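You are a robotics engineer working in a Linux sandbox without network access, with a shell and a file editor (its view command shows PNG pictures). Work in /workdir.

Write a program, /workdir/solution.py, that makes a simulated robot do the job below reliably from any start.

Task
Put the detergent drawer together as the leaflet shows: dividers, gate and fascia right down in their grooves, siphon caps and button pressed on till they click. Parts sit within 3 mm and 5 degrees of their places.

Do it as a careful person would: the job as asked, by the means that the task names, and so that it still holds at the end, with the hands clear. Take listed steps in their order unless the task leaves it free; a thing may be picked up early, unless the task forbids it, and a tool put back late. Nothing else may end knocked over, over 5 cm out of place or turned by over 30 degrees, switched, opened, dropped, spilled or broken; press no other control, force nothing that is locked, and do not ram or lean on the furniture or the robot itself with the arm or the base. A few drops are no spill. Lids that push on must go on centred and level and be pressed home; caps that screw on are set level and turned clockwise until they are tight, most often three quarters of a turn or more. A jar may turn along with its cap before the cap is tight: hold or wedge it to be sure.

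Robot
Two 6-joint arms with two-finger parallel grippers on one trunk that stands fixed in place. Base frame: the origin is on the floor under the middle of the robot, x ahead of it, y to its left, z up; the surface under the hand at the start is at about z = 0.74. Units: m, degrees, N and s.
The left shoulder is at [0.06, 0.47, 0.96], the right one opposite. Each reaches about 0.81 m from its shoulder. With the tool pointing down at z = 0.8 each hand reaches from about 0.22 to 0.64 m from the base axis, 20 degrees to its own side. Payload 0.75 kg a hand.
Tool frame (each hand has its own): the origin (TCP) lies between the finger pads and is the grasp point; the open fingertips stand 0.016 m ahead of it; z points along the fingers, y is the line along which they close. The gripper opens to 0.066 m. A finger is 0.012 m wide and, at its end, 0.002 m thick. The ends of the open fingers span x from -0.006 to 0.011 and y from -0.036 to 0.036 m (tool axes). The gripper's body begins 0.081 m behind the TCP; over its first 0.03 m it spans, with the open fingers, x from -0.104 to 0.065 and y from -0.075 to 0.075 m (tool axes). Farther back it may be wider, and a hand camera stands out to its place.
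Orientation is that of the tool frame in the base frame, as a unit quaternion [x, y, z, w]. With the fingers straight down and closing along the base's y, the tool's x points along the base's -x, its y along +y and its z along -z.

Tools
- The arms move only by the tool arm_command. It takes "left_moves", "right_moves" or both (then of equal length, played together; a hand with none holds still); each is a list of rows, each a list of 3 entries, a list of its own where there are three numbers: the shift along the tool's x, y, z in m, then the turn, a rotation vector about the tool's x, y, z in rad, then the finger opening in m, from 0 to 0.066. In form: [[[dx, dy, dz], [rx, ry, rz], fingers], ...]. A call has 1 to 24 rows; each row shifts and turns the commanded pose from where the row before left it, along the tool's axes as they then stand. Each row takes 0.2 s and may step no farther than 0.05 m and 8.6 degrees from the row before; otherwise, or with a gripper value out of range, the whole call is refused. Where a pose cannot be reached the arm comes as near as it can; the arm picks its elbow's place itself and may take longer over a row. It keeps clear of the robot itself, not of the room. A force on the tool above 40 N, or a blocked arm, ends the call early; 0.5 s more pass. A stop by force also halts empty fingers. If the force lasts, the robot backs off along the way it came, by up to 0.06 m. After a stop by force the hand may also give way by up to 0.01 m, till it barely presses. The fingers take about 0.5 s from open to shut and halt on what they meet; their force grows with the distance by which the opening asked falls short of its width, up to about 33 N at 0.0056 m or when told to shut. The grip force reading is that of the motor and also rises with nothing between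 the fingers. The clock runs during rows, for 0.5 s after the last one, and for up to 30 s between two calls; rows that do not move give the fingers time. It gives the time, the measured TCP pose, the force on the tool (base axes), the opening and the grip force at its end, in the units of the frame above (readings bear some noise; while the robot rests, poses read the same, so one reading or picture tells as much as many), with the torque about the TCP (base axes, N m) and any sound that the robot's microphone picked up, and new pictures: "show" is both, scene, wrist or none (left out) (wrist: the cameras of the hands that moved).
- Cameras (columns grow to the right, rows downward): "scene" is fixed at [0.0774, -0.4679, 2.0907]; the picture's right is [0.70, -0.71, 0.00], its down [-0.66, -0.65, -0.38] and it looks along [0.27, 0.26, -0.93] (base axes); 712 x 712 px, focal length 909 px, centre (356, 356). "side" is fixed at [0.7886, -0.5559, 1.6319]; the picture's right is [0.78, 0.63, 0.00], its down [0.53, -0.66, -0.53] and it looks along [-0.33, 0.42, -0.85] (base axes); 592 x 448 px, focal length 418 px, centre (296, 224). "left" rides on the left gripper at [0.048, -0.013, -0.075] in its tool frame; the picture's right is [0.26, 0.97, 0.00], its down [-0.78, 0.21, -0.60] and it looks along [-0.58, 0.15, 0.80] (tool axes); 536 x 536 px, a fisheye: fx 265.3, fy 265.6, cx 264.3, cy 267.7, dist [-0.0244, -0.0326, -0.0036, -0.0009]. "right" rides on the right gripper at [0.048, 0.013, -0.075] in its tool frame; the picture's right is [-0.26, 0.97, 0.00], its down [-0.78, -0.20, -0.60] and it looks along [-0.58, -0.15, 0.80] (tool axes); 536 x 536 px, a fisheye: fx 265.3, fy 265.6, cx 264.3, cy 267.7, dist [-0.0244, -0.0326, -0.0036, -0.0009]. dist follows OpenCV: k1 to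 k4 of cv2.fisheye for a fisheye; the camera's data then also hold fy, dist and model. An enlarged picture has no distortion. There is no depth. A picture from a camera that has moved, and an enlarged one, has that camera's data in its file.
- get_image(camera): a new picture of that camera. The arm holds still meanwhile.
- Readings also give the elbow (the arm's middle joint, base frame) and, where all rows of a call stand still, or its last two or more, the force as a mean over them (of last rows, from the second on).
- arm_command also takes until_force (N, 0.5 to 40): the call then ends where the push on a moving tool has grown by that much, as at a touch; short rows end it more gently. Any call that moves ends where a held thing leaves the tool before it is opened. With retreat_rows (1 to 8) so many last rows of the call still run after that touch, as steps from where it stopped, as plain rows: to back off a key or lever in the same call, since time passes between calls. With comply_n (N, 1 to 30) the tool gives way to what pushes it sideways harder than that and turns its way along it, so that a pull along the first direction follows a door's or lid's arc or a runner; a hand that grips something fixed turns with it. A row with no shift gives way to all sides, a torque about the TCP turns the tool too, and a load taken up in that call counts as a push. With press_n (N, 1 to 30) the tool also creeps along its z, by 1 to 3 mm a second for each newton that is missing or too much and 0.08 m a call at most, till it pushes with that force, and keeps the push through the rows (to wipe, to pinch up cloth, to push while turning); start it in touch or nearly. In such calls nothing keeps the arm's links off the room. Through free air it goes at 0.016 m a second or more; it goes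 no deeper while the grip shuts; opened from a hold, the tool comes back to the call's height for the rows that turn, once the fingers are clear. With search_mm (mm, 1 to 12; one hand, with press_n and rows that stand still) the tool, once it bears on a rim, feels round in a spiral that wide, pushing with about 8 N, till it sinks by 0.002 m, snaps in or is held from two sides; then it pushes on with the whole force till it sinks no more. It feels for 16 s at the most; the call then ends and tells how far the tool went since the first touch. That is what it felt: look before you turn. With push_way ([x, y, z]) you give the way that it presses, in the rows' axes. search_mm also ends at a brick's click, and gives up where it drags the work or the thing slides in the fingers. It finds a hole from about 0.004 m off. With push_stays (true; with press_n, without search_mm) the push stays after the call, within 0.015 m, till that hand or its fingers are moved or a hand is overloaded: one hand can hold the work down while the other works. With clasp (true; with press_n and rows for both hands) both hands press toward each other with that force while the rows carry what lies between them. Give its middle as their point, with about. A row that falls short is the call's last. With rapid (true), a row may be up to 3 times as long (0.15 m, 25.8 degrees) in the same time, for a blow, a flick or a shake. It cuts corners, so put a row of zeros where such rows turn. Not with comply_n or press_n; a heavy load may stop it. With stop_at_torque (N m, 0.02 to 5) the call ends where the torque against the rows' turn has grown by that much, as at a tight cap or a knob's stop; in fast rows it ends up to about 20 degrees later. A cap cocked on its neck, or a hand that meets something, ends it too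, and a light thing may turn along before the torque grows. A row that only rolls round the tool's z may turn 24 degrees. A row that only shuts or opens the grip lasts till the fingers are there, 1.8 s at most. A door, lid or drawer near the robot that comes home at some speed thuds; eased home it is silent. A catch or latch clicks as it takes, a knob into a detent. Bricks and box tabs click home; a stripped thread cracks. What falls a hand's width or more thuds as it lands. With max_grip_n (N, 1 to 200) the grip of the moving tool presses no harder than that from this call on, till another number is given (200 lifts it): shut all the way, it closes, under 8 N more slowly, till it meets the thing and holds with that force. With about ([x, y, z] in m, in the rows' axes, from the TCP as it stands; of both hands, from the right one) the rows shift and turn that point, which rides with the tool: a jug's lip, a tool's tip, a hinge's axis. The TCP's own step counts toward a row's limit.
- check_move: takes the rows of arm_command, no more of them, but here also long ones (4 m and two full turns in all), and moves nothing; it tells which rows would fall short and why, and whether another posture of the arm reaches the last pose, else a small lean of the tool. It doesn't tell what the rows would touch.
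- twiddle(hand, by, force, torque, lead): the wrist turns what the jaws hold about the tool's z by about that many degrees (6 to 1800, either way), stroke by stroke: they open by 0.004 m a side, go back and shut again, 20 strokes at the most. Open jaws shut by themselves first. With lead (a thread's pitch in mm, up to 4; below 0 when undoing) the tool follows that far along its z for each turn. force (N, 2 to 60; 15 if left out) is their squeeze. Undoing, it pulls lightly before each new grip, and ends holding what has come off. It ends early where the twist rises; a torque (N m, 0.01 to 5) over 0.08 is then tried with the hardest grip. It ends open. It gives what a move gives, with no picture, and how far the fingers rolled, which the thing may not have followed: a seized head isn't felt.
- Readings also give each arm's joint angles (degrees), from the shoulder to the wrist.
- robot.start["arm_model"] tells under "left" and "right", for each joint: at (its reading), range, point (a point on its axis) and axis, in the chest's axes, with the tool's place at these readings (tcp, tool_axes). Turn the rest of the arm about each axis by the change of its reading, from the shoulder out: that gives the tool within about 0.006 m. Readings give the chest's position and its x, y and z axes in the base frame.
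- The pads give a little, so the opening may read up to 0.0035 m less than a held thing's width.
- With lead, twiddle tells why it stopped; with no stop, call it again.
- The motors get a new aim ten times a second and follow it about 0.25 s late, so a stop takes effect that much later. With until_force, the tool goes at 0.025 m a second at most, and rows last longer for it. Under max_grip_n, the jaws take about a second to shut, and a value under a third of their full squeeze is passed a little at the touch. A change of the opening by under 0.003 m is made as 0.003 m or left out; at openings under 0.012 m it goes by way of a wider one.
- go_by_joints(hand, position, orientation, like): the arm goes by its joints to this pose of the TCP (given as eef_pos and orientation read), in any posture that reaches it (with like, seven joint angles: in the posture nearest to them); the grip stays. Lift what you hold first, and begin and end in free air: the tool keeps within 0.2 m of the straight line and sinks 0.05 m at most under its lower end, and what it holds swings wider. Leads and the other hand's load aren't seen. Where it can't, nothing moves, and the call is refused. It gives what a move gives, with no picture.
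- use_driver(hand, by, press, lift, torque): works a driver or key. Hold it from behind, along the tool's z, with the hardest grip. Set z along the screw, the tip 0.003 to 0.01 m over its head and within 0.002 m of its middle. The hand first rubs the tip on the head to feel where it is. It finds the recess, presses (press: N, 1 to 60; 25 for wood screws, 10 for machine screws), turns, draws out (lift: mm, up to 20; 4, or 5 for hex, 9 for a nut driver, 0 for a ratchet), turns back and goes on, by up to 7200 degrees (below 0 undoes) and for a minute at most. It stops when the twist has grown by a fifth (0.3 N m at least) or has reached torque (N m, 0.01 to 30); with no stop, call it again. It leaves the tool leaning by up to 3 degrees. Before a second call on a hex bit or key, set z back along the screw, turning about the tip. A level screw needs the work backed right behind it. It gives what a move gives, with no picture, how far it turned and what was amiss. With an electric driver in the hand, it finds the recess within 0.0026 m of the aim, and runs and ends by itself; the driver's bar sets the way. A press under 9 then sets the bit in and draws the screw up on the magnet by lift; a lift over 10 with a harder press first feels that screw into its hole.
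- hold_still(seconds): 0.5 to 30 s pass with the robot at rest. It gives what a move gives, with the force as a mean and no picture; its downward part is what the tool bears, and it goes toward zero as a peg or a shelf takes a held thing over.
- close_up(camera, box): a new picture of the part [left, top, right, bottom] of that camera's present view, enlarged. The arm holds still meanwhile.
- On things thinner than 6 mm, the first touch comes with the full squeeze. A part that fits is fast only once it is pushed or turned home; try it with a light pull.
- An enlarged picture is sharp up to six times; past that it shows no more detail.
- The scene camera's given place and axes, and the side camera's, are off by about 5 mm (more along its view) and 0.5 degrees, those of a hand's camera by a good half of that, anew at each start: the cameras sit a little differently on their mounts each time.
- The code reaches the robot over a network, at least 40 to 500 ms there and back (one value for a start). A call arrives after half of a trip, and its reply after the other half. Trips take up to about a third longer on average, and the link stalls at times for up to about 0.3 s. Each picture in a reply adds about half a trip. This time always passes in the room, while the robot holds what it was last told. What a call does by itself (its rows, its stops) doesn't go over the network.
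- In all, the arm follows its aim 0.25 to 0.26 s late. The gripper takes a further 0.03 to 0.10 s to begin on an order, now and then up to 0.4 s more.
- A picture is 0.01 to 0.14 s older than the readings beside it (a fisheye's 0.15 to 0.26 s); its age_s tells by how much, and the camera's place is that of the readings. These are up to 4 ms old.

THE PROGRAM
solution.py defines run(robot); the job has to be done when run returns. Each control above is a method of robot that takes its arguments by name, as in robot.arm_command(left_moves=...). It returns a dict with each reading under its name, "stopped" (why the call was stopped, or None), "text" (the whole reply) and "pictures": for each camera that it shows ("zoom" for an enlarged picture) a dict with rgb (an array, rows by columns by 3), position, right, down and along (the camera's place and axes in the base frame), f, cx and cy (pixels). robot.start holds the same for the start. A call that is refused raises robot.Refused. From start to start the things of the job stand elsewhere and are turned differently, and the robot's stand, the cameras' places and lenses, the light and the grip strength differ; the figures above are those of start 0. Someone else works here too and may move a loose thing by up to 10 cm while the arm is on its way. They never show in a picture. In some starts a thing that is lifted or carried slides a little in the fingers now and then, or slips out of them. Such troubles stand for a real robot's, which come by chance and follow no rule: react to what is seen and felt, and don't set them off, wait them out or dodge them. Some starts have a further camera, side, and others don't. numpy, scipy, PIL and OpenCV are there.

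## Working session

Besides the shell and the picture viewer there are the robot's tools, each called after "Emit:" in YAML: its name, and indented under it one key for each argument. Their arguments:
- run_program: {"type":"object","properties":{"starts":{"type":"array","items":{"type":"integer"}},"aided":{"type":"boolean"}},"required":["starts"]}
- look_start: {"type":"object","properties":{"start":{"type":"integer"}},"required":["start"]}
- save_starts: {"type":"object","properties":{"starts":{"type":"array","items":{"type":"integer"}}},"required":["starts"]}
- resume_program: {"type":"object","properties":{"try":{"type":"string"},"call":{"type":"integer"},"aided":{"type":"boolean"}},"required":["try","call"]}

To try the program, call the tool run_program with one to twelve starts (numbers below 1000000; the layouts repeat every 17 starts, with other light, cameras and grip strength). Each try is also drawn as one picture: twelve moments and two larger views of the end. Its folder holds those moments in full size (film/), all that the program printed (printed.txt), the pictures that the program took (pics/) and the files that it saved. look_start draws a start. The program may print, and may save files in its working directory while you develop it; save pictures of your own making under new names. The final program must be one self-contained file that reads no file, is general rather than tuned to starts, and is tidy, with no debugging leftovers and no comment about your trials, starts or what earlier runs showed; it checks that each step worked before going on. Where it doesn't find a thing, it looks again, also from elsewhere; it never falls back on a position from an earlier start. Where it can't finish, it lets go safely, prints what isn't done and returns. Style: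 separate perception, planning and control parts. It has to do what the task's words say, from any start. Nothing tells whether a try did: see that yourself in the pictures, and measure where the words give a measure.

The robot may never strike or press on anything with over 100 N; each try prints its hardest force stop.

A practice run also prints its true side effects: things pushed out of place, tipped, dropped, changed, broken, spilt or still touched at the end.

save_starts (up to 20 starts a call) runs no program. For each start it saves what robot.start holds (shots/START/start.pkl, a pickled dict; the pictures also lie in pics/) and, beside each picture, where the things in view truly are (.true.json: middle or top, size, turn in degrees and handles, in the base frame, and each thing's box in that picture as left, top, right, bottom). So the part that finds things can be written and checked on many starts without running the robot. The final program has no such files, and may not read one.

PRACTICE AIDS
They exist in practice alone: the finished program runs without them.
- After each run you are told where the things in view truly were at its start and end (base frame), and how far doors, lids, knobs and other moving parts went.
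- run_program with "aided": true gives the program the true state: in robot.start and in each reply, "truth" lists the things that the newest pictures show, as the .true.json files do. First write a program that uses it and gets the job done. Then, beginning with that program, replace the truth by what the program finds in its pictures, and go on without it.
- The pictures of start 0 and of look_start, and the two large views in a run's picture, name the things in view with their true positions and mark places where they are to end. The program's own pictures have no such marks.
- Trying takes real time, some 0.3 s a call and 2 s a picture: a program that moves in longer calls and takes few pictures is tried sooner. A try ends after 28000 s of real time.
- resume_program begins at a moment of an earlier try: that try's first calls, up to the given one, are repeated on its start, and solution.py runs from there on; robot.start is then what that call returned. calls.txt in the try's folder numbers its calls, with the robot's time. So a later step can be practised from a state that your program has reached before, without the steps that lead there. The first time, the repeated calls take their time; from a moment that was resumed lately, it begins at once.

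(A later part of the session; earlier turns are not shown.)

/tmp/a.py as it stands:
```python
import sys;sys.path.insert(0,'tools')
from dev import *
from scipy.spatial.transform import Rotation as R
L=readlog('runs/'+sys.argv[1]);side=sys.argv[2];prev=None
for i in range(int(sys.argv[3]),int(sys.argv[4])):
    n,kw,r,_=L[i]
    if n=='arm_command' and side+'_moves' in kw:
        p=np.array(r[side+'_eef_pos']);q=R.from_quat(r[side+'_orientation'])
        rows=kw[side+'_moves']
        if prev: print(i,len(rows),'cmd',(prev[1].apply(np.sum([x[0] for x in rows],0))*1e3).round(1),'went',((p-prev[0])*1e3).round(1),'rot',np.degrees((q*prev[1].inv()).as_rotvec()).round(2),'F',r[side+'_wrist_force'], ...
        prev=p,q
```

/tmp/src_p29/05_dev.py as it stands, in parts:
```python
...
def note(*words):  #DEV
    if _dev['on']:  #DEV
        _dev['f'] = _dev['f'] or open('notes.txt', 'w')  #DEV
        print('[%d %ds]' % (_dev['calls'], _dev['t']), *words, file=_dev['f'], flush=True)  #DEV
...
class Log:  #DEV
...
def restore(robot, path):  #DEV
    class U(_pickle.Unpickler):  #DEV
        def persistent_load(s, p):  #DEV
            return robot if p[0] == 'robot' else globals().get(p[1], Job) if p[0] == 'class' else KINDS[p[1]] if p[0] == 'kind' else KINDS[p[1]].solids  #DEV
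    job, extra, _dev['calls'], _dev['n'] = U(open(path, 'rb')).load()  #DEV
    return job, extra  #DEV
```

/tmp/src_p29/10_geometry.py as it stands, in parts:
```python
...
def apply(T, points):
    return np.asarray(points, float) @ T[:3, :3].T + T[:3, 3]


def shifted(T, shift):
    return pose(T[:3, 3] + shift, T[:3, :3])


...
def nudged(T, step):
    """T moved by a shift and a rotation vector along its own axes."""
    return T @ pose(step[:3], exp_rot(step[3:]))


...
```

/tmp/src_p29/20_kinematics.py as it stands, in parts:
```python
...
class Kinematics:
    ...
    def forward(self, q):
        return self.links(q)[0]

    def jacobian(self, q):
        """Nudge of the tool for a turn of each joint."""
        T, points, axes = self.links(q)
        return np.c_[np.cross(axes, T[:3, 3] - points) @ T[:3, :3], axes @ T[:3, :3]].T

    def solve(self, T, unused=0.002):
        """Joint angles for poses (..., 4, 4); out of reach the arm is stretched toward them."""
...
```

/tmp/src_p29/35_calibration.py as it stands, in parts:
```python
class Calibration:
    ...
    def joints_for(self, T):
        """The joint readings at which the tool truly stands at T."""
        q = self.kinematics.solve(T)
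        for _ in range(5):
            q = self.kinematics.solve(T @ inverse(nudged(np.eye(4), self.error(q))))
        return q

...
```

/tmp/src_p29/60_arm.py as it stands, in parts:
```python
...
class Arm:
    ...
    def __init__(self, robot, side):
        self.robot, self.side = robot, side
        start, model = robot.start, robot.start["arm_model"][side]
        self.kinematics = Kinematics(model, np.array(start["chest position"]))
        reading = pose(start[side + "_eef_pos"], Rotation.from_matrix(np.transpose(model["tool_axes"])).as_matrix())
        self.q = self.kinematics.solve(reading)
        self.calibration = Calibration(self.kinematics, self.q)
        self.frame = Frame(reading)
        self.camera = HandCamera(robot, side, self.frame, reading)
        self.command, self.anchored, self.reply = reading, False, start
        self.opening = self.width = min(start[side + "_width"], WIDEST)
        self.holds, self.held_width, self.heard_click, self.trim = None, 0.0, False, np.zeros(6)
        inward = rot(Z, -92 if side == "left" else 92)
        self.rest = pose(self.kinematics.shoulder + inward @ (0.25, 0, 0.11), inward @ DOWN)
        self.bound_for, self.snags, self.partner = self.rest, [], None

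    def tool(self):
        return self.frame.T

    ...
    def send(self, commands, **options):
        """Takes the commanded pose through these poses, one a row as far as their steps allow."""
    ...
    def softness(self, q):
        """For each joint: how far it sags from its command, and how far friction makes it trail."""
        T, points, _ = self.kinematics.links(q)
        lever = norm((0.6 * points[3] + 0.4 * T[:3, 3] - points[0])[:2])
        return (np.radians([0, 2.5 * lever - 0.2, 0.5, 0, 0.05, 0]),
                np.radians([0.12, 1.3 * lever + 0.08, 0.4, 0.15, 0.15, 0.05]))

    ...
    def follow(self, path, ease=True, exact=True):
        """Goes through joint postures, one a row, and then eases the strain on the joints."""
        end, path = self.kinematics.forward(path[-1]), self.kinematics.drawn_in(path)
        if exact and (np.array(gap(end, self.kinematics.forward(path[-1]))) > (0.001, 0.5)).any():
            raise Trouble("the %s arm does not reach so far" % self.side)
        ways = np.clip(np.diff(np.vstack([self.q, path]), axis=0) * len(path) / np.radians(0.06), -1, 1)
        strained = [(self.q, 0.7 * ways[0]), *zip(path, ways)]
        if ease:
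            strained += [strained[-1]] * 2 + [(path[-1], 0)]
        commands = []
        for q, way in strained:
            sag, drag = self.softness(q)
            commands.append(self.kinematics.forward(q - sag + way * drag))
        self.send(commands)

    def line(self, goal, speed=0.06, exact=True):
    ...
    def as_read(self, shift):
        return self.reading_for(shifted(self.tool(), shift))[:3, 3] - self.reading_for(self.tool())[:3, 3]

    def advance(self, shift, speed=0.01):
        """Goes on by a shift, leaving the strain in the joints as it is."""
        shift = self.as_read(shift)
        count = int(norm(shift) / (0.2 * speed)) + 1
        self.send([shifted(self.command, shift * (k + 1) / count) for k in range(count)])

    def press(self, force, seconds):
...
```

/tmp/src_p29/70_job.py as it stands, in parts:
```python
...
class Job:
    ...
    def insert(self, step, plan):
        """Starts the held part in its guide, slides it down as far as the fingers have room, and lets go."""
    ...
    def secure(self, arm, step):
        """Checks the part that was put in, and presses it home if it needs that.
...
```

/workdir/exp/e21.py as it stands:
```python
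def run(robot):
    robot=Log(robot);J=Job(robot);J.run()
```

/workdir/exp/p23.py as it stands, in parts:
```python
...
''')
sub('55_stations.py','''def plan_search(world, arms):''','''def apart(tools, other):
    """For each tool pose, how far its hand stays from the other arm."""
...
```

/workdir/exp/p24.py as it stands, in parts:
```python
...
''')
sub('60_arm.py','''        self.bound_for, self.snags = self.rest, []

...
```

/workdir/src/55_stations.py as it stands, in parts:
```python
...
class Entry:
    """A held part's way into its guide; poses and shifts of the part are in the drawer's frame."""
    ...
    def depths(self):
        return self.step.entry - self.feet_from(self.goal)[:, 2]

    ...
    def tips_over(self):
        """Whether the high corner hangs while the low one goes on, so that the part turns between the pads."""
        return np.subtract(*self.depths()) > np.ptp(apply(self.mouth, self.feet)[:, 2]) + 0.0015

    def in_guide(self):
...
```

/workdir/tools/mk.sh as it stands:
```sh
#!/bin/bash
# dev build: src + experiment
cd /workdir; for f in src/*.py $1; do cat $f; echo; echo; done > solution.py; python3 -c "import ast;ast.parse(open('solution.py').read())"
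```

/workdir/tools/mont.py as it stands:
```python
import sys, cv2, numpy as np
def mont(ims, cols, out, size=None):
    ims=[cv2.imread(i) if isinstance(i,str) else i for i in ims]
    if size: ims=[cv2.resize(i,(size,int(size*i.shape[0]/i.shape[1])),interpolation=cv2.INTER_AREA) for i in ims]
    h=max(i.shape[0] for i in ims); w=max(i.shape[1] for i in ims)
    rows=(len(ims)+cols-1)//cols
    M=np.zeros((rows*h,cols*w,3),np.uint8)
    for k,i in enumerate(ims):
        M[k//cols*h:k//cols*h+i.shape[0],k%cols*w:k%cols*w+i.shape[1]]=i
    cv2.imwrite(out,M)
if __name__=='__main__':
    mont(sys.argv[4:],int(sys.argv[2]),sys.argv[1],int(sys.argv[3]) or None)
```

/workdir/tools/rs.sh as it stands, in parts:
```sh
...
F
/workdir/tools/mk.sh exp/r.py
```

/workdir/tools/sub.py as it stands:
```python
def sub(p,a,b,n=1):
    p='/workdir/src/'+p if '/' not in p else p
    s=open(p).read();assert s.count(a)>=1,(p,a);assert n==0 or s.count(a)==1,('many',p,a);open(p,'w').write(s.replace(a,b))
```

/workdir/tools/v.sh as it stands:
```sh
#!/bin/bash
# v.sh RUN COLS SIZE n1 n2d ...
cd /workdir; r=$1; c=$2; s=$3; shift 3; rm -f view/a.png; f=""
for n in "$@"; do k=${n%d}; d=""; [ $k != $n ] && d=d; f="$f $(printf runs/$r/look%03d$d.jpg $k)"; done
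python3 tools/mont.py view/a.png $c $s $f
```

```bash
cd /workdir; cat > /tmp/p32.py <<'EOF'
import sys;sys.path.insert(0,'/workdir/tools')
from sub import sub
sub('60_arm.py','''        self.bound_for, self.snags, self.partner = self.rest, [], None
''','''        self.bound_for, self.snags, self.partner, self.ways = self.rest, [], None, np.zeros(6)
''')
sub('60_arm.py','''        for q, way in strained:
            sag, drag = self.softness(q)
            commands.append(self.kinematics.forward(q - sag + way * drag))
        self.send(commands)
''','''        for q, self.ways in strained:
            sag, drag = self.softness(q)
            commands.append(self.kinematics.forward(q - sag + self.ways * drag))
        self.send(commands)
''')
sub('60_arm.py','''        """Goes on by a shift, leaving the strain in the joints as it is."""
        shift = self.as_read(shift)
        count = int(norm(shift) / (0.2 * speed)) + 1
        self.send([shifted(self.command, shift * (k + 1) / count) for k in range(count)])
''','''        """Goes on by a shift, leaving the strain as it is in all joints that need not turn back."""
        turn = self.calibration.joints_for(shifted(self.tool(), shift)) - self.calibration.joints_for(self.tool())
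        change = np.where(np.abs(turn) > np.radians(0.06), np.sign(turn) - self.ways, 0)
        start = self.kinematics.forward(self.kinematics.solve(self.command) + 0.8 * change * self.softness(self.q)[1])
        shift, self.ways = self.as_read(shift), self.ways + change
        count = int(norm(shift) / (0.2 * speed)) + 1
        self.send([shifted(start, shift * (k + 1) / count) for k in range(count)])
''')
EOF
python3 /tmp/p32.py; cat src/20_kinematics.py | sed -n 1,72p; cat tools/rs.sh
```

```text
# ======================================================================================
# The arm's joints
# ======================================================================================

class Kinematics:
    """One arm: turn, shoulder, elbow, forearm roll, wrist and tool roll, in radians."""

    def __init__(self, model, chest):
        points = np.array(model["point"]) + chest
        self.shoulder = points[1]
        upper = points[3] - points[1]
        self.upper, self.fore = norm(upper), norm(points[5] - points[3])
        self.hand = norm(np.array(model["tcp"]) + chest - points[5])
        outward = np.cross(model["axis"][1], Z)
        self.bend = np.arctan2(upper @ outward, upper[2]) - np.radians(model["at"][1])
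        self.limits = np.radians(np.delete(model["range"], 2, axis=0))
        sense = np.sign(model["axis"][0][2])
        self.sense = np.array([sense, 1, 1, sense, 1, sense])

    def from_reading(self, angles):
        return np.radians(np.delete(angles, 2)) * self.sense

    def links(self, q):
        """The tool's pose, and a point and the direction of each joint's axis."""
        base = exp_rot(Z * q[0])
        elbow = self.shoulder + self.upper * (base @ exp_rot(Y * (q[1] + self.bend)))[:, 2]
        forearm = base @ exp_rot(Y * (q[1] + q[2]))
        wrist = elbow + self.fore * forearm[:, 2]
        rolled = forearm @ exp_rot(Z * q[3])
        R = rolled @ exp_rot(Y * q[4]) @ exp_rot(Z * q[5])
        points = np.array([self.shoulder, self.shoulder, elbow, wrist, wrist, wrist])
        axes = np.array([Z, base[:, 1], base[:, 1], forearm[:, 2], rolled[:, 1], R[:, 2]])
        return pose(wrist + self.hand * R[:, 2], R), points, axes

    def forward(self, q):
        return self.links(q)[0]

    def jacobian(self, q):
        """Nudge of the tool for a turn of each joint."""
        T, points, axes = self.links(q)
        return np.c_[np.cross(axes, T[:3, 3] - points) @ T[:3, :3], axes @ T[:3, :3]].T

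    def solve(self, T, unused=0.002):
        """Joint angles for poses (..., 4, 4); out of reach the arm is stretched toward them."""
        R = T[..., :3, :3]
        wrist = T[..., :3, 3] - self.hand * R[..., 2] - self.shoulder
        turn = np.arctan2(wrist[..., 1], wrist[..., 0])
        reach = np.minimum(norm(wrist, axis=-1), self.upper + self.fore - unused)
        slant = np.arctan2(np.hypot(wrist[..., 0], wrist[..., 1]), wrist[..., 2])
        spare = (self.upper ** 2 - self.fore ** 2) / reach
        upper = slant - np.arccos(np.clip((reach + spare) / (2 * self.upper), -1, 1))
        fore = slant + np.arccos(np.clip((reach - spare) / (2 * self.fore), -1, 1))
        c, s, cf, sf = np.cos(turn), np.sin(turn), np.cos(fore), np.sin(fore)
        forearm = np.stack([np.stack([c * cf, s * cf, -sf], -1), np.stack([-s, c, 0 * c], -1),
                            np.stack([c * sf, s * sf, cf], -1)], -2)
        W = forearm @ R
        return np.stack([turn, upper - self.bend, fore - upper + self.bend,
                         np.arctan2(W[..., 1, 2], W[..., 0, 2]), np.arccos(np.clip(W[..., 2, 2], -1, 1)),
                         np.arctan2(W[..., 2, 1], -W[..., 2, 0])], -1)

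    def drawn_in(self, path):
        """The postures nearest to these that stay a little short of the arm's limits."""
        low, high = (self.limits + np.radians([1.5, -1.5])).T
        low[4] = np.radians(10.5)
        return np.clip(self.solve(np.array([self.forward(q) for q in path]), 0.004), low, high)

    def slack(self, q, straightest=14):
        """Degrees to the nearest joint limit, stretched elbow or straight wrist."""
        room = np.minimum(q - self.limits[:, 0], self.limits[:, 1] - q)
        elbow = (q[..., 2] - self.bend - np.radians(10)) / 2
        wrist = q[..., 4] - np.radians(straightest)
        return np.degrees(np.minimum(np.minimum(room.min(-1), elbow), wrist))
#!/bin/bash
# rs.sh RUN CALL : build a solution that resumes from a checkpoint
cat > /workdir/exp/r.py <<F
def run(robot):
    robot=Log(robot);J,ex=restore(robot,'/workdir/runs/$1/state$(printf %03d $2).pkl')
    J.arms[0].partner,J.arms[1].partner=J.arms[::-1]
    for a,b in zip(J.steps,leaflet_steps()):
        for k,v in vars(b).items():
            if k not in vars(a) or k=='approaches': setattr(a,k,v)
    ${3:-pass}
    J.carry_on()
F
/workdir/tools/mk.sh exp/r.py
```

```bash
cd /workdir; cat > /tmp/p32b.py <<'EOF'
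import sys;sys.path.insert(0,'/workdir/tools')
from sub import sub
sub('60_arm.py','''        commands = []
        for q, self.ways in strained:
            sag, drag = self.softness(q)
            commands.append(self.kinematics.forward(q - sag + self.ways * drag))
''','''        commands, self.ways = [], strained[-1][1]
        for q, way in strained:
            sag, drag = self.softness(q)
            commands.append(self.kinematics.forward(q - sag + way * drag))
''')
sub('60_arm.py','''        start = self.kinematics.forward(self.kinematics.solve(self.command) + 0.8 * change * self.softness(self.q)[1])
''','''        start = nudged(self.command, self.kinematics.jacobian(self.q) @ (0.8 * change * self.softness(self.q)[1]))
''')
EOF
python3 /tmp/p32b.py; grep -n "checkpoint" runs/047_start127/notes.txt | head -3; grep -n "def nudged" -A6 src/10_geometry.py
cat > exp/r.py <<'F'
def run(robot):
    import glob
    robot=Log(robot);J,ex=restore(robot,'/workdir/runs/047_start127/state035.pkl')
    for a in J.arms: a.ways=0
    J.insert(J.steps[0],ex['plan']);J.secure(ex['plan'].arm,J.steps[0])
F
tools/mk.sh exp/r.py; ls runs/047_start127/state0*
```

```text
20:[19 22s] checkpoint surveyed
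33:[36 90s] checkpoint hover
247:[179 353s] checkpoint trouble
45:def nudged(T, step):
46-    """T moved by a shift and a rotation vector along its own axes."""
47-    return T @ pose(step[:3], exp_rot(step[3:]))
48-
49-
50-def difference(A, B):
51-    """The step that nudges A onto B."""
runs/047_start127/state019.pkl
runs/047_start127/state036.pkl
```

```bash
cd /workdir; cat > exp/r.py <<'F'
class Again(Job):
    def descend(self, arm, entry, look):
        note("ENTERED"); return False
def run(robot):
    robot=Log(robot);J,ex=restore(robot,'/workdir/runs/047_start127/state036.pkl')
    for a in J.arms: a.ways=0
    J.__class__=Again;Entry.HEDGES=((0,0),)
    try: J.insert(J.steps[0],ex['plan'])
    except Trouble as t: print(t)
F
tools/mk.sh exp/r.py
```

```text
(no output)
```

Emit:
resume_program:
  try: "runs/047_start127"
  call: 36

```text
start 127: the program ran to its end; ended at 334 s after 130 calls; force stops 0; side effects: dd wall is still touched; picture: runs/048_start127/film.png
truly, at the start (base frame, m): detergent drawer middle [0.449, -0.004, 0.764], turned -99.0 degrees; long divider middle [0.477, -0.29, 0.771], turned -88.0 degrees; short divider middle [0.42, 0.249, 0.771], turned -89.0 degrees; short divider middle [0.421, 0.184, 0.771], turned -89.0 degrees; liquid gate middle [0.31, 0.215, 0.776], turned -89.0 degrees; softener cover middle [0.393, -0.221, 0.759], turned 90.0 degrees; drawer fascia middle [0.369, 0.316, 0.784], turned -89.0 degrees; siphon cap middle [0.295, -0.18, 0.757], turned -47.0 degrees; siphon cap middle [0.296, -0.282, 0.757], turned 143.0 degrees; release button middle [0.404, -0.403, 0.757], turned -68.0 degrees; divider board middle [0.37, 0.254, 0.75], turned -89.0 degrees; siphon board middle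 [0.392, -0.293, 0.751], turned -88.0 degrees; drawer leaflet middle [0.679, 0.007, 0.873], turned -92.0 degrees
truly, at the end (base frame, m): detergent drawer middle [0.441, -0.023, 0.764], turned -100.0 degrees; long divider middle [0.445, -0.016, 0.844], turned -100.0 degrees; short divider middle [0.42, 0.249, 0.771], turned -89.0 degrees; short divider middle [0.421, 0.184, 0.771], turned -89.0 degrees; liquid gate middle [0.31, 0.215, 0.776], turned -89.0 degrees; softener cover middle [0.393, -0.221, 0.759], turned 90.0 degrees; drawer fascia middle [0.369, 0.316, 0.784], turned -89.0 degrees; siphon cap middle [0.296, -0.179, 0.757], turned 28.0 degrees; siphon cap middle [0.295, -0.284, 0.757], turned -120.0 degrees; release button middle [0.404, -0.403, 0.757], turned -69.0 degrees; drawer leaflet middle [0.679, 0.007, 0.873], turned -92.0 degrees; siphon board middle [0.392, -0.293, 0.751], turned -88.0 degrees; divider board middle [0.37, 0.254, 0.75], turned -89.0 degrees
the long divider does not enter its guide
```

```bash
cd /workdir; python3 exp/entries.py 048 | cut -c1-330; grep -c ENTERED runs/048_start127/notes.txt; grep " rel\|ENTER\| try" runs/048_start127/notes.txt | sed 's/  */ /g' | cut -c1-90 | head -60
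```

```text
{}
6
[38 92s] rel [-5.43 -2.77 30.96 -5.37 -3.53 26.05] 14.2
[38 92s] try 1 [111.5 0. 0. ] False
[40 97s] rel [-7.69 0.34 7.82 -7.62 -0.15 13.19] 0.7
[43 102s] rel [-4.76 0.22 2.27 -4.63 0.69 9.64] 0.9
[45 105s] rel [ 1.31 -0.29 -8.81 1.41 -1.27 -2.19] 1.8
[45 105s] ENTERED
[51 115s] rel [-6.72 0.73 32.77 -6.66 0.88 37.98] 14.1
[51 115s] try 2 [111.5 0. 0. ] True
[54 122s] rel [-6.46 0.78 9.63 -6.4 -0.2 14.56] 1.7
[58 129s] rel [-4.33 -1.11 2.25 -4.26 -0.15 7.8 ] 1.5
[61 134s] rel [-3.73 -0.21 1.59 -3.62 -0.21 8.42] 0.3
[64 139s] rel [ 1.4 -0.34 -8.54 1.62 -0.56 1.3 ] 1.5
[68 147s] rel [-6.88 1.37 30.83 -6.81 1.08 36.1 ] 12.9
[68 147s] try 3 [111.5 0. 0. ] True
[71 153s] rel [-7.92 -0.36 6.43 -7.83 -0.75 12.57] 1.2
[74 158s] rel [-4.57 -0.65 5.28 -4.53 -0.04 9.04] 1.0
[77 163s] rel [ 1.44 -0.32 -8.74 1.51 -1. -3.13] 2.0
[77 163s] ENTERED
[81 171s] rel [-5.41 0.47 31.92 -5.34 0.83 37.3 ] 14.7
[81 171s] try 4 [111.5 0. 0. ] True
[84 177s] rel [-7.01 1.14 10.36 -6.93 0.12 15.94] 1.7
[88 184s] rel [-4.04 -0.53 1.07 -3.96 -0.01 6.81] 1.1
[91 189s] rel [ 1.37 -0.39 -8.1 1.5 -0.84 -0.51] 1.3
[94 193s] rel [ 0.31 0.03 -9.28 0.53 -0.44 0.61] 2.9
[98 201s] rel [-6.49 1.21 32.19 -6.42 0.65 37.89] 13.9
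[98 201s] try 5 [111.5 0. 0. ] True
[101 207s] rel [-6.97 0.68 9.43 -6.9 0.12 15.21] 1.2
[105 214s] rel [-3. -0.07 -3.08 -2.97 0.52 0.44] 3.8
[110 224s] rel [-4.14 -0.21 3.89 -4.08 0.39 8.86] 0.6
[113 229s] rel [ 1.57 -0.11 -8.98 1.69 -1.05 -1.78] 1.6
[113 229s] ENTERED
[117 236s] rel [-6.09 0.51 31.54 -6.03 0.15 36.75] 13.9
[117 236s] try 6 [111.5 0. 0. ] True
[120 243s] rel [-9.46 1.44 12.85 -9.28 1.27 21.61] 2.4
[126 254s] rel [-3.45 -0.01 3.7 -3.43 -0.67 6.68] 1.0
[129 260s] rel [ 1.59 -0.21 -8.5 1.66 -1. -3.1 ] 1.8
[129 260s] ENTERED
[133 267s] rel [-7.03 1.05 32.44 -6.98 1.2 37.33] 13.6
[133 267s] try 7 [111.5 0. 0. ] True
[136 273s] rel [-8.41 -0.59 8.5 -8.28 -0.41 16.1 ] 0.8
[143 287s] rel [-3.74 0.12 5.31 -3.71 -0.05 8.93] 1.7
[147 294s] rel [-4.32 0.55 5.5 -4.26 0.64 10.35] 1.3
[150 300s] rel [ 1.37 -0. -11.12 1.45 -0.34 -5.01] 3.0
[150 300s] ENTERED
[154 308s] rel [-5.19 0.19 31.2 -5.16 0.47 34.28] 14.5
[154 308s] try 8 [111.5 0. 0. ] True
[157 314s] rel [-7.46 -0.72 6.47 -7.36 -1.17 13.26] 1.6
[161 321s] rel [-3.83 0.47 1.94 -3.77 0.15 7.2 ] 0.8
[164 326s] rel [ 1.51 -0.2 -9.7 1.6 -0.95 -3.11] 2.1
[164 326s] ENTERED
```

```bash
cd /workdir; cat > /tmp/p33.py <<'EOF'
import sys;sys.path.insert(0,'/workdir/tools')
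from sub import sub
sub('55_stations.py','''        return np.subtract(*self.depths()) > np.ptp(apply(self.mouth, self.feet)[:, 2]) + 0.0015
''','''        leeway = 0.0012 + np.radians(0.8) * 2 * norm(self.approach.low)
        return np.subtract(*self.depths()) > np.ptp(apply(self.mouth, self.feet)[:, 2]) + leeway
''')
EOF
python3 /tmp/p33.py; grep -n "out of reach" runs/047_start122/notes.txt | cut -c1-330; sed -n '/216 465s\] next/,/222 484s\] TROUBLE/p' runs/047_start122/notes.txt | cut -c1-200; python3 /tmp/a.py 047_start122 right 214 224; python3 /tmp/a.py 047_start122 left 214 224; tools/n.sh 047_start123 430 447 | cut -c1-150;  grep "^\[43[0-6] \|^\[446" runs/047_start123/notes.txt | cut -c1-200
```

```text
231:[222 484s] STOPPED right None [ 3. -1. -4.] ["right hand out of reach, approached as far as the arm can: row 5 (row 5: the arm would meet the robot's body; short by 0.012 m and 0.0 degrees)"]
232:[222 484s] TROUBLE the right arm was stopped: out of reach
[216 465s] next cap -3.9 -4.2 best -2.9
[220 481s] look 62 [-0.49 -1.88  0.89 -0.11 -0.04  0.23] drawe:0.64 sipho:0.74 cover:0.75 cap:0.64 cap:0.62
[221 481s] look 63 [ 0.7   0.86 -1.39  0.08 -0.02 -0.  ] sipho:0.68 cover:0.65 cap:0.70 cap:0.66
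[221 481s] cap end 40 0.91 0.53 0.41 0.42 0.61
[222 484s] STOPPED right None [ 3. -1. -4.] ["right hand out of reach, approached as far as the arm can: row 5 (row 5: the arm would meet the robot's body; short by 0.012 m and 0.0 degrees)"]
[222 484s] TROUBLE the right arm was stopped: out of reach
217 2 cmd [0. 0. 0.] went [ 1.2 -0.1  0.9] rot [ 0.13 -0.34 -0.1 ] F [4.0, 4.3, -1.0] 0.0659 [47.6, 40.2, 0.0, 70.4, -4.3, 68.7, 44.7]
218 24 cmd [ 111.9 -206.8   97.9] went [ -44.1 -277.   -13.4] rot [ 47.57  26.18 -96.86] F [5.2, -0.3, -4.5] 0.0659 [-6.2, 12.9, 0.0, 138.0, 73.5, 44.3, 29.9]
219 8 cmd [-24.  -64.5  -9.8] went [-36.4 -59.3  -7.7] rot [  3.05   5.41 -27.07] F [0.6, -0.3, -2.6] 0.0659 [-18.1, 6.9, 0.0, 152.4, 90.1, 39.3, 27.3]
222 8 cmd [-62.7 -37.7  -1.5] went [-48.4 -32.5   0.8] rot [-0.05  0.1   0.02] F [3.0, -1.0, -4.0] 0.0659 [-33.6, 3.4, 0.0, 158.4, 78.7, 44.1, 22.9]
[430 900s] off seat button 0.46 [-0.09 -0.16 0.15] 0.228
[430 900s] next fascia -3.1 -3.1 best -2.8
[436 918s] next fascia None -inf best -inf
[436 918s] TROUBLE there is no way to get the fascia to its place
[436 918s] checkpoint trouble
[446 928s] next fascia None -inf best -inf
[430 900s] look 130 [-0.2   0.02  0.07 -0.08  0.05 -0.17] drawe:0.52 sipho:0.65 cover:0.66 gate:0.48 butto:0.46 long :0.22
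[430 900s] off seat button 0.46 [-0.09 -0.16  0.15] 0.2282494524545181
[430 900s] checkpoint done button
[430 900s] next fascia -3.1 -3.1 best -2.8
[436 918s] look 131 [-0.48 -0.93 -0.69  0.12  0.14 -0.09] drawe:0.46 divid:0.77 fasci:0.29
[436 918s] next fascia None -inf best -inf
[436 918s] TROUBLE there is no way to get the fascia to its place
[436 918s] checkpoint trouble
[446 928s] find siphon board 0.82
[446 928s] find divider board 0.83
[446 928s] find leaflet 0.71
[446 928s] find fascia 0.84
[446 928s] survey [('drawer', np.float64(0.74)), ('cover', 0.0), ('gate', np.float64(0.34)), ('cap', 0.0), ('cap', 0.0), ('button', 0.0), ('long divider', np.float64(0.55)), ('short divider', 0.0), ('
[446 928s] next fascia None -inf best -inf
```

```bash
cd /workdir; grep -n "fasci:" runs/047_start123/notes.txt | sed -E 's/look ([0-9]+) \[[^]]*\]/look \1/' | awk '{for(i=1;i<=NF;i++) if($i ~ /fasci/) printf "%s %s %s; ", $2,$4,$i}' | cut -c1-900; rm -f view/a.png; tools/v.sh 047_start123 2 600 131 132
```

```text
55s] 1 fasci:0.42; 199s] 26 fasci:0.50; 259s] 36 fasci:0.13; 264s] 37 fasci:0.04; 267s] 38 fasci:0.06; 273s] 39 fasci:0.04; 443s] 68 fasci:0.27; 448s] 69 fasci:0.14; 462s] 70 fasci:0.00; 465s] 71 fasci:0.01; 469s] 72 fasci:0.00; 474s] 73 fasci:0.04; 484s] 74 fasci:0.37; 487s] 75 fasci:0.32; 498s] 76 fasci:0.38; 559s] 84 fasci:0.08; 605s] 90 fasci:0.20; 609s] 91 fasci:0.23; 615s] 92 fasci:0.21; 618s] 93 fasci:0.19; 745s] 112 fasci:0.02; 847s] 121 fasci:0.12; 852s] 122 fasci:0.11; 874s] 127 fasci:0.09; 918s] 131 fasci:0.29; 953s] 132 fasci:0.91; 959s] 133 fasci:0.89; 964s] 134 fasci:0.82; 971s] 135 fasci:0.82; 983s] 136 fasci:0.63; 994s] 137 fasci:0.39; 1014s] 138 fasci:0.75; 1027s] 139 fasci:0.56; 1030s] 140 fasci:0.53; 1037s] 141 fasci:0.43; 1041s] 142 fasci:0.75; 1046s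] 143 fasci:0.75; 1054s] 144 fasci:0.75; 1058s] 145 fasci:0.72; 1064s] 146 fasci:0.72; 1070s] 147 fasci:0.70; 1076s] 148
```

View /workdir/view/a.png

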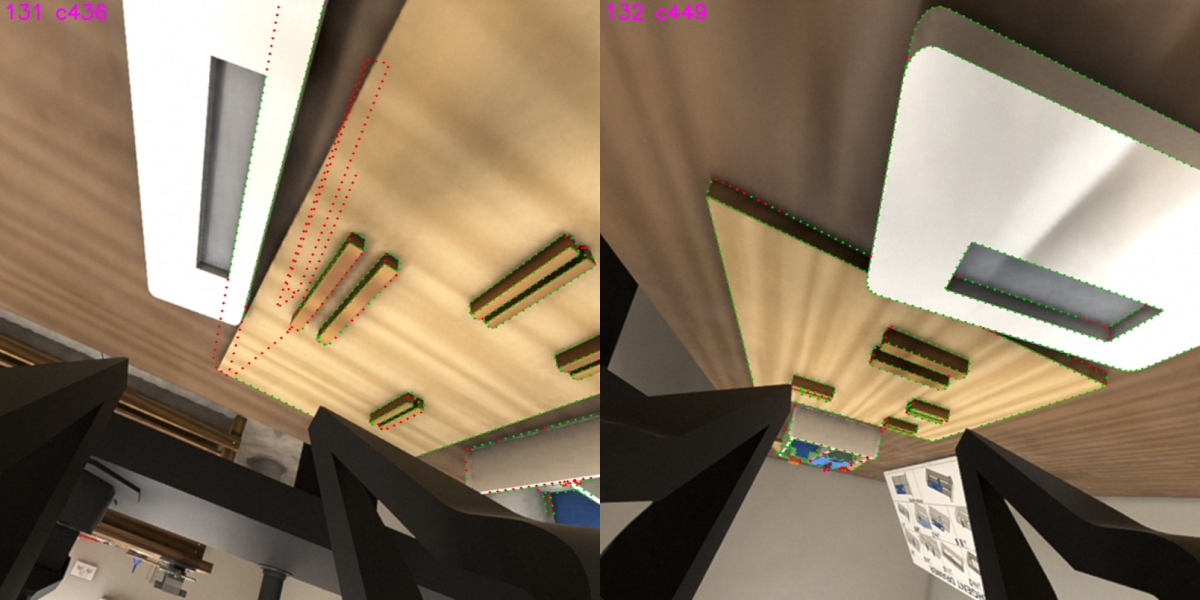

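```bash
cd /workdir; sed -n '/look 25 /,/look 37 /p' runs/047_start123/notes.txt | grep -v "  aim\|in hand" | sed -E 's/np.float64//g; s/ +/ /g; s/look ([0-9]+) \[[^]]*\]/look \1/' | cut -c1-140 | head -40; rm -f view/a.png; tools/v.sh 047_start123 4 400 1 26 27 28 29 36 37 74
```

```text
[84 184s] look 25 drawe:0.69 divid:0.66 long :0.47
[84 184s] slid to [0.38 0.02] -178.1105569474177
[84 184s] next short divider -1.5 -1.5 best -1.0
[88 199s] look 26 drawe:0.79 divid:0.75 gate:0.40 long :0.67 fasci:0.50 short:0.49 short:0.65
[88 199s] take short divider left -2.01 lean 16.0 [-4.52 0. 41.04] 0.003 0.013000000000000001
[92 207s] look 27 drawe:0.68 divid:0.58 long :0.61 short:0.58 short:0.75
[94 210s] look 28 drawe:0.72 divid:0.56 long :0.75 short:0.25 short:0.62
[96 214s] gripped [-1.69 2. -0.26] 0.0019
[99 217s] look 29 drawe:0.68 sipho:0.73 divid:0.34 cover:0.46 butto:0.42 long :0.66 short:0.10 short:0.49
[101 230s] checkpoint hover
[102 230s] look 30 drawe:0.68 long :0.52 short:0.43
[102 230s] rel [-1.55 -7.84 31.55 -1.82 -7.65 36.03] 18.1
[102 230s] try 1 [ 0. 26.5 0. ] False
[104 233s] look 31 drawe:0.67 long :0.57 short:0.49
[104 233s] rel [-0.96 -8.87 6.32 -0.95 -8.67 11. ] 1.6
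[106 236s] look 32 drawe:0.74 long :0.60 short:0.37
[106 236s] rel [ 0.41 -4.5 3.06 0.44 -4.3 7.71] 0.7
[108 239s] look 33 drawe:0.78 long :0.12 short:0.51
[108 239s] rel [-0.32 -0.3 -7.11 0.24 -0.1 -2.54] 3.2
[108 239s] down 0.0005
[110 244s] look 34 drawe:0.71 short:0.42
[110 244s] rel [ -1.53 0.38 -43.15 -1.39 0.38 -43.04] 32.2
[112 248s] checkpoint released
[113 248s] look 35 drawe:0.70 divid:0.67 long :0.41 short:0.54
[113 248s] off seat short divider 0.54 [-0.31 0.05 1.03] 1.165444898756274
[113 248s] checkpoint done short divider
[113 248s] next short divider -1.1 -1.1 best -1.1
[116 259s] look 36 drawe:0.62 divid:0.69 gate:0.42 fasci:0.13 short:0.64
[116 259s] take short divider left -1.14 lean 5.0 [ 3.69 0. 41.57] 0.003 0.013000000000000001
[119 264s] look 37 divid:0.63 fasci:0.04 short:0.70
```

View /workdir/view/a.png

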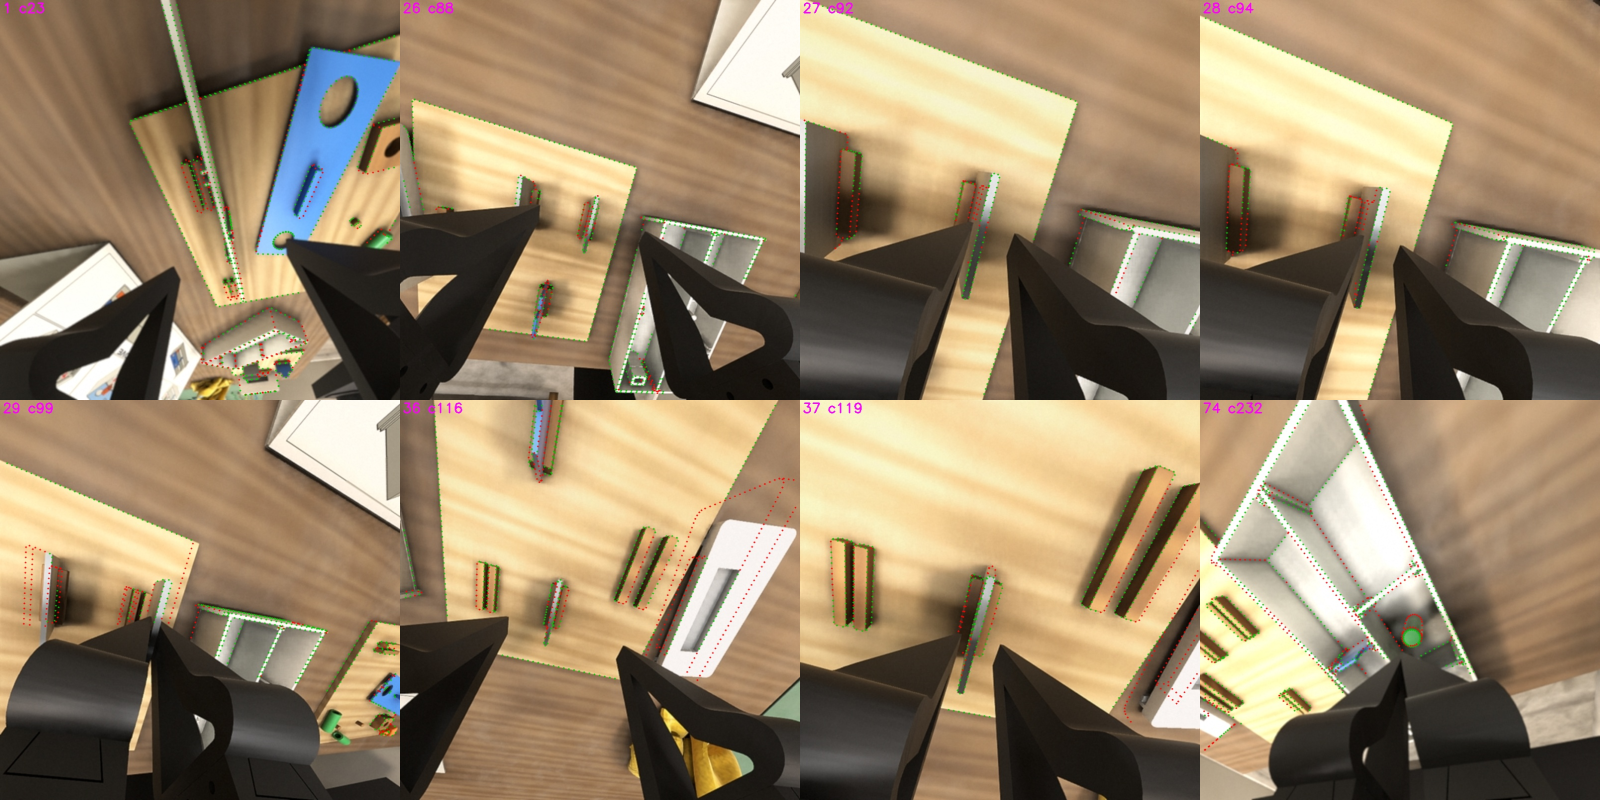

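```bash
cd /workdir; tools/mk.sh exp/e21.py
```

```text
(no output)
```

Emit:
run_program:
  starts: [128,129,130,131,132,133,134,135]

```text
start 128: the program ran to its end; ended at 1381 s after 634 calls; force stops 0; side effects: none; picture: runs/049_start128/film.png
truly, at the start (base frame, m): detergent drawer middle [0.43, -0.045, 0.764], turned 8.0 degrees; long divider middle [0.508, -0.289, 0.771], turned -78.0 degrees; short divider middle [0.498, 0.25, 0.771], turned -94.0 degrees; short divider middle [0.494, 0.185, 0.771], turned -94.0 degrees; liquid gate middle [0.386, 0.224, 0.776], turned -94.0 degrees; softener cover middle [0.43, -0.305, 0.759], turned -78.0 degrees; drawer fascia middle [0.419, 0.356, 0.784], turned 152.0 degrees; siphon cap middle [0.33, -0.282, 0.757], turned 70.0 degrees; siphon cap middle [0.299, -0.351, 0.753], turned -148.0 degrees; release button middle [0.334, -0.401, 0.757], turned 134.0 degrees; siphon board middle [0.425, -0.306, 0.751], turned -78.0 degrees; divider board middle [0.449, 0.258, 0.75], turned -94.0 degrees; drawer leaflet middle [0.705, 0.06, 0.873], turned -90.0 degrees
truly, at the end (base frame, m): detergent drawer middle [0.39, -0.023, 0.764], turned -71.0 degrees; long divider middle [0.39, -0.023, 0.766], turned -71.0 degrees; short divider middle [0.405, 0.02, 0.766], turned 109.0 degrees; short divider middle [0.429, -0.05, 0.766], turned 108.0 degrees; liquid gate middle [0.36, -0.023, 0.771], turned 109.0 degrees; softener cover middle [0.429, -0.049, 0.792], turned -71.0 degrees; drawer fascia middle [0.419, 0.356, 0.784], turned 152.0 degrees; siphon cap middle [0.441, -0.085, 0.766], turned 47.0 degrees; siphon cap middle [0.417, -0.015, 0.766], turned -153.0 degrees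; release button middle [0.395, -0.126, 0.785], turned -71.0 degrees
the cap is not where it was
there is no way to get the fascia to its place
the fascia is not where it was
there is no way to get the fascia to its place
there is no way to get the fascia to its place
there is no way to get the fascia to its place
there is no way to get the fascia to its place
there is no way to get the fascia to its place
there is no way to get the fascia to its place
there is no way to get the fascia to its place
Not done: fascia

start 129: the program ran to its end; ended at 1196 s after 484 calls; force stops 0; side effects: none; picture: runs/049_start129/film.png
truly, at the start (base frame, m): detergent drawer middle [0.51, 0.023, 0.764], turned -89.0 degrees; long divider middle [0.557, -0.276, 0.771], turned -102.0 degrees; short divider middle [0.539, 0.27, 0.771], turned -90.0 degrees; short divider middle [0.539, 0.205, 0.771], turned -90.0 degrees; liquid gate middle [0.429, 0.238, 0.776], turned -90.0 degrees; softener cover middle [0.478, -0.259, 0.759], turned -102.0 degrees; drawer fascia middle [0.49, 0.338, 0.784], turned -90.0 degrees; siphon cap middle [0.399, -0.202, 0.757], turned 140.0 degrees; siphon cap middle [0.404, -0.243, 0.769], turned -102.0 degrees; release button middle [0.357, -0.31, 0.757], turned -87.0 degrees; divider board middle [0.489, 0.275, 0.75], turned -90.0 degrees; siphon board middle [0.473, -0.258, 0.751], turned -102.0 degrees; drawer leaflet middle [0.744, 0.02, 0.873], turned -94.0 degrees; yellow t-shirt middle [0.725, 0.514, 0.775], its own corners (two of the hem, then the upper outer ends) [[0.73, 0.594, 0.742], [0.748, 0.518, 0.741], [0.627, 0.497, 0.741], [0.798, 0.574, 0.743]], the middle of its top edge [0.672, 0.422, 0.742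], 17% lying open
truly, at the end (base frame, m): detergent drawer middle [0.394, 0.009, 0.764], turned 91.0 degrees; long divider middle [0.368, 0.058, 0.789], turned 57.0 degrees; short divider middle [0.539, 0.27, 0.771], turned -90.0 degrees; short divider middle [0.539, 0.205, 0.771], turned -90.0 degrees; liquid gate middle [0.429, 0.238, 0.776], turned -90.0 degrees; softener cover middle [0.478, -0.259, 0.759], turned -102.0 degrees; drawer fascia middle [0.469, 0.478, 0.775], turned -91.0 degrees; siphon cap middle [0.398, -0.203, 0.757], turned -126.0 degrees; siphon cap middle [0.404, -0.243, 0.769], turned -102.0 degrees; release button middle [0.357, -0.31, 0.757], turned -88.0 degrees
the right arm was stopped: stopped in row 17 (right hand): the held thing left the tool; the commanded pose is now the measured one
the long divider is not where it was
there is no way to get the long divider to its place
there is no way to get the long divider to its place
there is no way to get the long divider to its place
there is no way to get the long divider to its place
there is no way to get the long divider to its place
the long divider is not where it was
the long divider is not where it was
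Not done: long divider, short divider, short divider, gate, cap, cap, cover, button, fascia

start 130: the program ran to its end; ended at 1070 s after 505 calls; force stops 0; side effects: none; picture: runs/049_start130/film.png
truly, at the start (base frame, m): detergent drawer middle [0.471, -0.011, 0.764], turned 179.0 degrees; long divider middle [0.592, -0.314, 0.771], turned -90.0 degrees; short divider middle [0.519, 0.193, 0.771], turned -99.0 degrees; short divider middle [0.509, 0.129, 0.771], turned -99.0 degrees; liquid gate middle [0.405, 0.179, 0.776], turned -99.0 degrees; softener cover middle [0.523, -0.445, 0.759], turned 89.0 degrees; drawer fascia middle [0.481, 0.268, 0.784], turned -99.0 degrees; siphon cap middle [0.423, -0.225, 0.757], turned -19.0 degrees; siphon cap middle [0.368, -0.289, 0.757], turned -37.0 degrees; release button middle [0.369, -0.415, 0.757], turned -147.0 degrees; divider board middle [0.471, 0.206, 0.75], turned -99.0 degrees
truly, at the end (base frame, m): detergent drawer middle [0.458, -0.034, 0.764], turned 0.0 degrees; long divider middle [0.457, -0.034, 0.766], turned 0.0 degrees; short divider middle [0.495, -0.005, 0.766], turned -180.0 degrees; short divider middle [0.421, -0.006, 0.766], turned -180.0 degrees; liquid gate middle [0.448, -0.062, 0.771], turned 1.0 degrees; softener cover middle [0.495, -0.006, 0.792], turned 0.0 degrees; drawer fascia middle [0.34, -0.035, 0.775], turned 0.0 degrees; siphon cap middle [0.532, -0.005, 0.766], turned 89.0 degrees; siphon cap middle [0.458, -0.006, 0.766], turned 125.0 degrees; release button middle [0.557, -0.061, 0.785], turned -180.0 degrees
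the cap is not where it was
The drawer is put together.

start 131: the program ran to its end; ended at 1159 s after 509 calls; force stops 0; side effects: none; picture: runs/049_start131/film.png
truly, at the start (base frame, m): detergent drawer middle [0.432, -0.045, 0.764], turned -161.0 degrees; long divider middle [0.51, -0.375, 0.771], turned -97.0 degrees; short divider middle [0.455, 0.22, 0.771], turned -96.0 degrees; short divider middle [0.447, 0.155, 0.771], turned -96.0 degrees; liquid gate middle [0.342, 0.199, 0.776], turned -96.0 degrees; softener cover middle [0.431, -0.366, 0.759], turned -97.0 degrees; drawer fascia middle [0.412, 0.292, 0.784], turned -96.0 degrees; siphon cap middle [0.393, -0.259, 0.757], turned -11.0 degrees; siphon cap middle [0.311, -0.288, 0.756], turned 157.0 degrees; release button middle [0.346, -0.475, 0.757], turned -44.0 degrees; divider board middle [0.405, 0.23, 0.75], turned -96.0 degrees; siphon board middle [0.426, -0.365, 0.751], turned -97.0 degrees
truly, at the end (base frame, m): detergent drawer middle [0.358, -0.026, 0.764], turned -89.0 degrees; long divider middle [0.358, -0.026, 0.766], turned -89.0 degrees; short divider middle [0.387, -0.063, 0.766], turned 91.0 degrees; short divider middle [0.385, 0.011, 0.766], turned -89.0 degrees; liquid gate middle [0.33, -0.016, 0.771], turned 91.0 degrees; softener cover middle [0.387, -0.063, 0.792], turned 91.0 degrees; drawer fascia middle [0.356, 0.092, 0.775], turned -89.0 degrees; siphon cap middle [0.386, -0.026, 0.766], turned -23.0 degrees; siphon cap middle [0.387, -0.1, 0.766], turned 1.0 degrees; release button middle [0.332, -0.125, 0.785], turned -89.0 degrees
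The drawer is put together.

start 132: the program ran to its end; ended at 1071 s after 506 calls; force stops 0; side effects: none; picture: runs/049_start132/film.png
truly, at the start (base frame, m): detergent drawer middle [0.432, -0.08, 0.764], turned 166.0 degrees; long divider middle [0.524, -0.315, 0.771], turned -91.0 degrees; short divider middle [0.444, 0.247, 0.771], turned -93.0 degrees; short divider middle [0.44, 0.182, 0.771], turned -93.0 degrees; liquid gate middle [0.332, 0.22, 0.776], turned -93.0 degrees; softener cover middle [0.444, -0.314, 0.759], turned -91.0 degrees; drawer fascia middle [0.398, 0.317, 0.784], turned -93.0 degrees; siphon cap middle [0.31, -0.241, 0.754], turned -161.0 degrees; siphon cap middle [0.37, -0.288, 0.757], turned -69.0 degrees; release button middle [0.367, -0.459, 0.748], turned 130.0 degrees; divider board middle [0.394, 0.255, 0.75], turned -93.0 degrees; siphon board middle [0.439, -0.313, 0.751], turned -91.0 degrees
truly, at the end (base frame, m): detergent drawer middle [0.364, -0.006, 0.764], turned -105.0 degrees; long divider middle [0.364, -0.006, 0.766], turned -105.0 degrees; short divider middle [0.4, 0.022, 0.766], turned 75.0 degrees; short divider middle [0.381, -0.05, 0.766], turned 75.0 degrees; liquid gate middle [0.339, 0.011, 0.771], turned -104.0 degrees; softener cover middle [0.381, -0.049, 0.792], turned 75.0 degrees; drawer fascia middle [0.394, 0.108, 0.775], turned -105.0 degrees; siphon cap middle [0.372, -0.086, 0.766], turned -93.0 degrees; siphon cap middle [0.391, -0.014, 0.766], turned -51.0 degrees; release button middle [0.312, -0.095, 0.785], turned -105.0 degrees
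The drawer is put together.

start 133: the program ran to its end; ended at 1176 s after 551 calls; force stops 0; side effects: none; picture: runs/049_start133/film.png
truly, at the start (base frame, m): detergent drawer middle [0.561, -0.127, 0.764], turned -165.0 degrees; long divider middle [0.629, -0.443, 0.771], turned -94.0 degrees; short divider middle [0.591, 0.116, 0.771], turned -92.0 degrees; short divider middle [0.589, 0.051, 0.771], turned -92.0 degrees; liquid gate middle [0.48, 0.086, 0.776], turned -92.0 degrees; softener cover middle [0.549, -0.437, 0.759], turned -94.0 degrees; drawer fascia middle [0.566, 0.29, 0.754], turned 67.0 degrees; siphon cap middle [0.41, -0.364, 0.748], turned 176.0 degrees; siphon cap middle [0.473, -0.431, 0.769], turned -94.0 degrees; release button middle [0.518, -0.584, 0.748], turned -16.0 degrees; divider board middle [0.541, 0.122, 0.75], turned -92.0 degrees
truly, at the end (base frame, m): detergent drawer middle [0.507, -0.081, 0.764], turned -3.0 degrees; long divider middle [0.507, -0.081, 0.766], turned -3.0 degrees; short divider middle [0.472, -0.051, 0.766], turned 177.0 degrees; short divider middle [0.546, -0.055, 0.766], turned 177.0 degrees; liquid gate middle [0.495, -0.109, 0.771], turned 177.0 degrees; softener cover middle [0.547, -0.055, 0.792], turned -3.0 degrees; drawer fascia middle [0.389, -0.075, 0.775], turned -3.0 degrees; siphon cap middle [0.583, -0.058, 0.766], turned 42.0 degrees; siphon cap middle [0.51, -0.054, 0.766], turned 149.0 degrees; release button middle [0.604, -0.115, 0.785], turned -3.0 degrees
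the button is not where it was
The drawer is put together.

start 134: the program ran to its end; ended at 1029 s after 477 calls; force stops 0; side effects: none; picture: runs/049_start134/film.png
truly, at the start (base frame, m): detergent drawer middle [0.479, -0.132, 0.764], turned 39.0 degrees; long divider middle [0.552, -0.422, 0.771], turned -91.0 degrees; short divider middle [0.53, 0.155, 0.771], turned -93.0 degrees; short divider middle [0.527, 0.09, 0.771], turned -93.0 degrees; liquid gate middle [0.419, 0.127, 0.776], turned -93.0 degrees; softener cover middle [0.476, -0.445, 0.759], turned 91.0 degrees; drawer fascia middle [0.467, 0.273, 0.784], turned 68.0 degrees; siphon cap middle [0.359, -0.31, 0.757], turned 107.0 degrees; siphon cap middle [0.357, -0.404, 0.757], turned 38.0 degrees; release button middle [0.354, -0.495, 0.757], turned 47.0 degrees; divider board middle [0.481, 0.162, 0.75], turned -93.0 degrees; siphon board middle [0.449, -0.401, 0.751], turned -87.0 degrees; drawer leaflet middle [0.767, -0.156, 0.873], turned -83.0 degrees
truly, at the end (base frame, m): detergent drawer middle [0.47, -0.098, 0.764], turned -89.0 degrees; long divider middle [0.47, -0.098, 0.766], turned -89.0 degrees; short divider middle [0.498, -0.062, 0.766], turned 91.0 degrees; short divider middle [0.499, -0.136, 0.766], turned 91.0 degrees; liquid gate middle [0.441, -0.089, 0.771], turned 91.0 degrees; softener cover middle [0.499, -0.136, 0.792], turned 91.0 degrees; drawer fascia middle [0.469, 0.019, 0.775], turned -89.0 degrees; siphon cap middle [0.499, -0.173, 0.766], turned -73.0 degrees; siphon cap middle [0.498, -0.099, 0.766], turned 85.0 degrees; release button middle [0.443, -0.198, 0.785], turned -89.0 degrees
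The drawer is put together.

start 135: the program ran to its end; ended at 1219 s after 563 calls; force stops 0; side effects: none; picture: runs/049_start135/film.png
truly, at the start (base frame, m): detergent drawer middle [0.448, -0.152, 0.764], turned 139.0 degrees; long divider middle [0.52, -0.438, 0.771], turned -90.0 degrees; short divider middle [0.504, 0.109, 0.771], turned -94.0 degrees; short divider middle [0.499, 0.044, 0.771], turned -94.0 degrees; liquid gate middle [0.392, 0.084, 0.776], turned -94.0 degrees; softener cover middle [0.44, -0.438, 0.759], turned -90.0 degrees; drawer fascia middle [0.457, 0.213, 0.784], turned 96.0 degrees; siphon cap middle [0.303, -0.317, 0.748], turned -167.0 degrees; siphon cap middle [0.335, -0.431, 0.757], turned 164.0 degrees; release button middle [0.339, -0.551, 0.757], turned 83.0 degrees; divider board middle [0.455, 0.117, 0.75], turned -94.0 degrees; siphon board middle [0.435, -0.438, 0.751], turned -90.0 degrees; drawer leaflet middle [0.716, -0.246, 0.873], turned -84.0 degrees
truly, at the end (base frame, m): detergent drawer middle [0.414, -0.125, 0.764], turned -1.0 degrees; long divider middle [0.414, -0.125, 0.766], turned -1.0 degrees; short divider middle [0.453, -0.098, 0.766], turned 179.0 degrees; short divider middle [0.378, -0.097, 0.766], turned 179.0 degrees; liquid gate middle [0.403, -0.154, 0.771], turned 179.0 degrees; softener cover middle [0.453, -0.098, 0.792], turned -1.0 degrees; drawer fascia middle [0.296, -0.123, 0.775], turned -1.0 degrees; siphon cap middle [0.415, -0.097, 0.766], turned -91.0 degrees; siphon cap middle [0.489, -0.099, 0.766], turned -1.0 degrees; release button middle [0.512, -0.155, 0.785], turned -1.0 degrees
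the left arm was stopped: stopped in row 6 (left hand): the held thing left the tool; the commanded pose is now the measured one
The drawer is put together.
```

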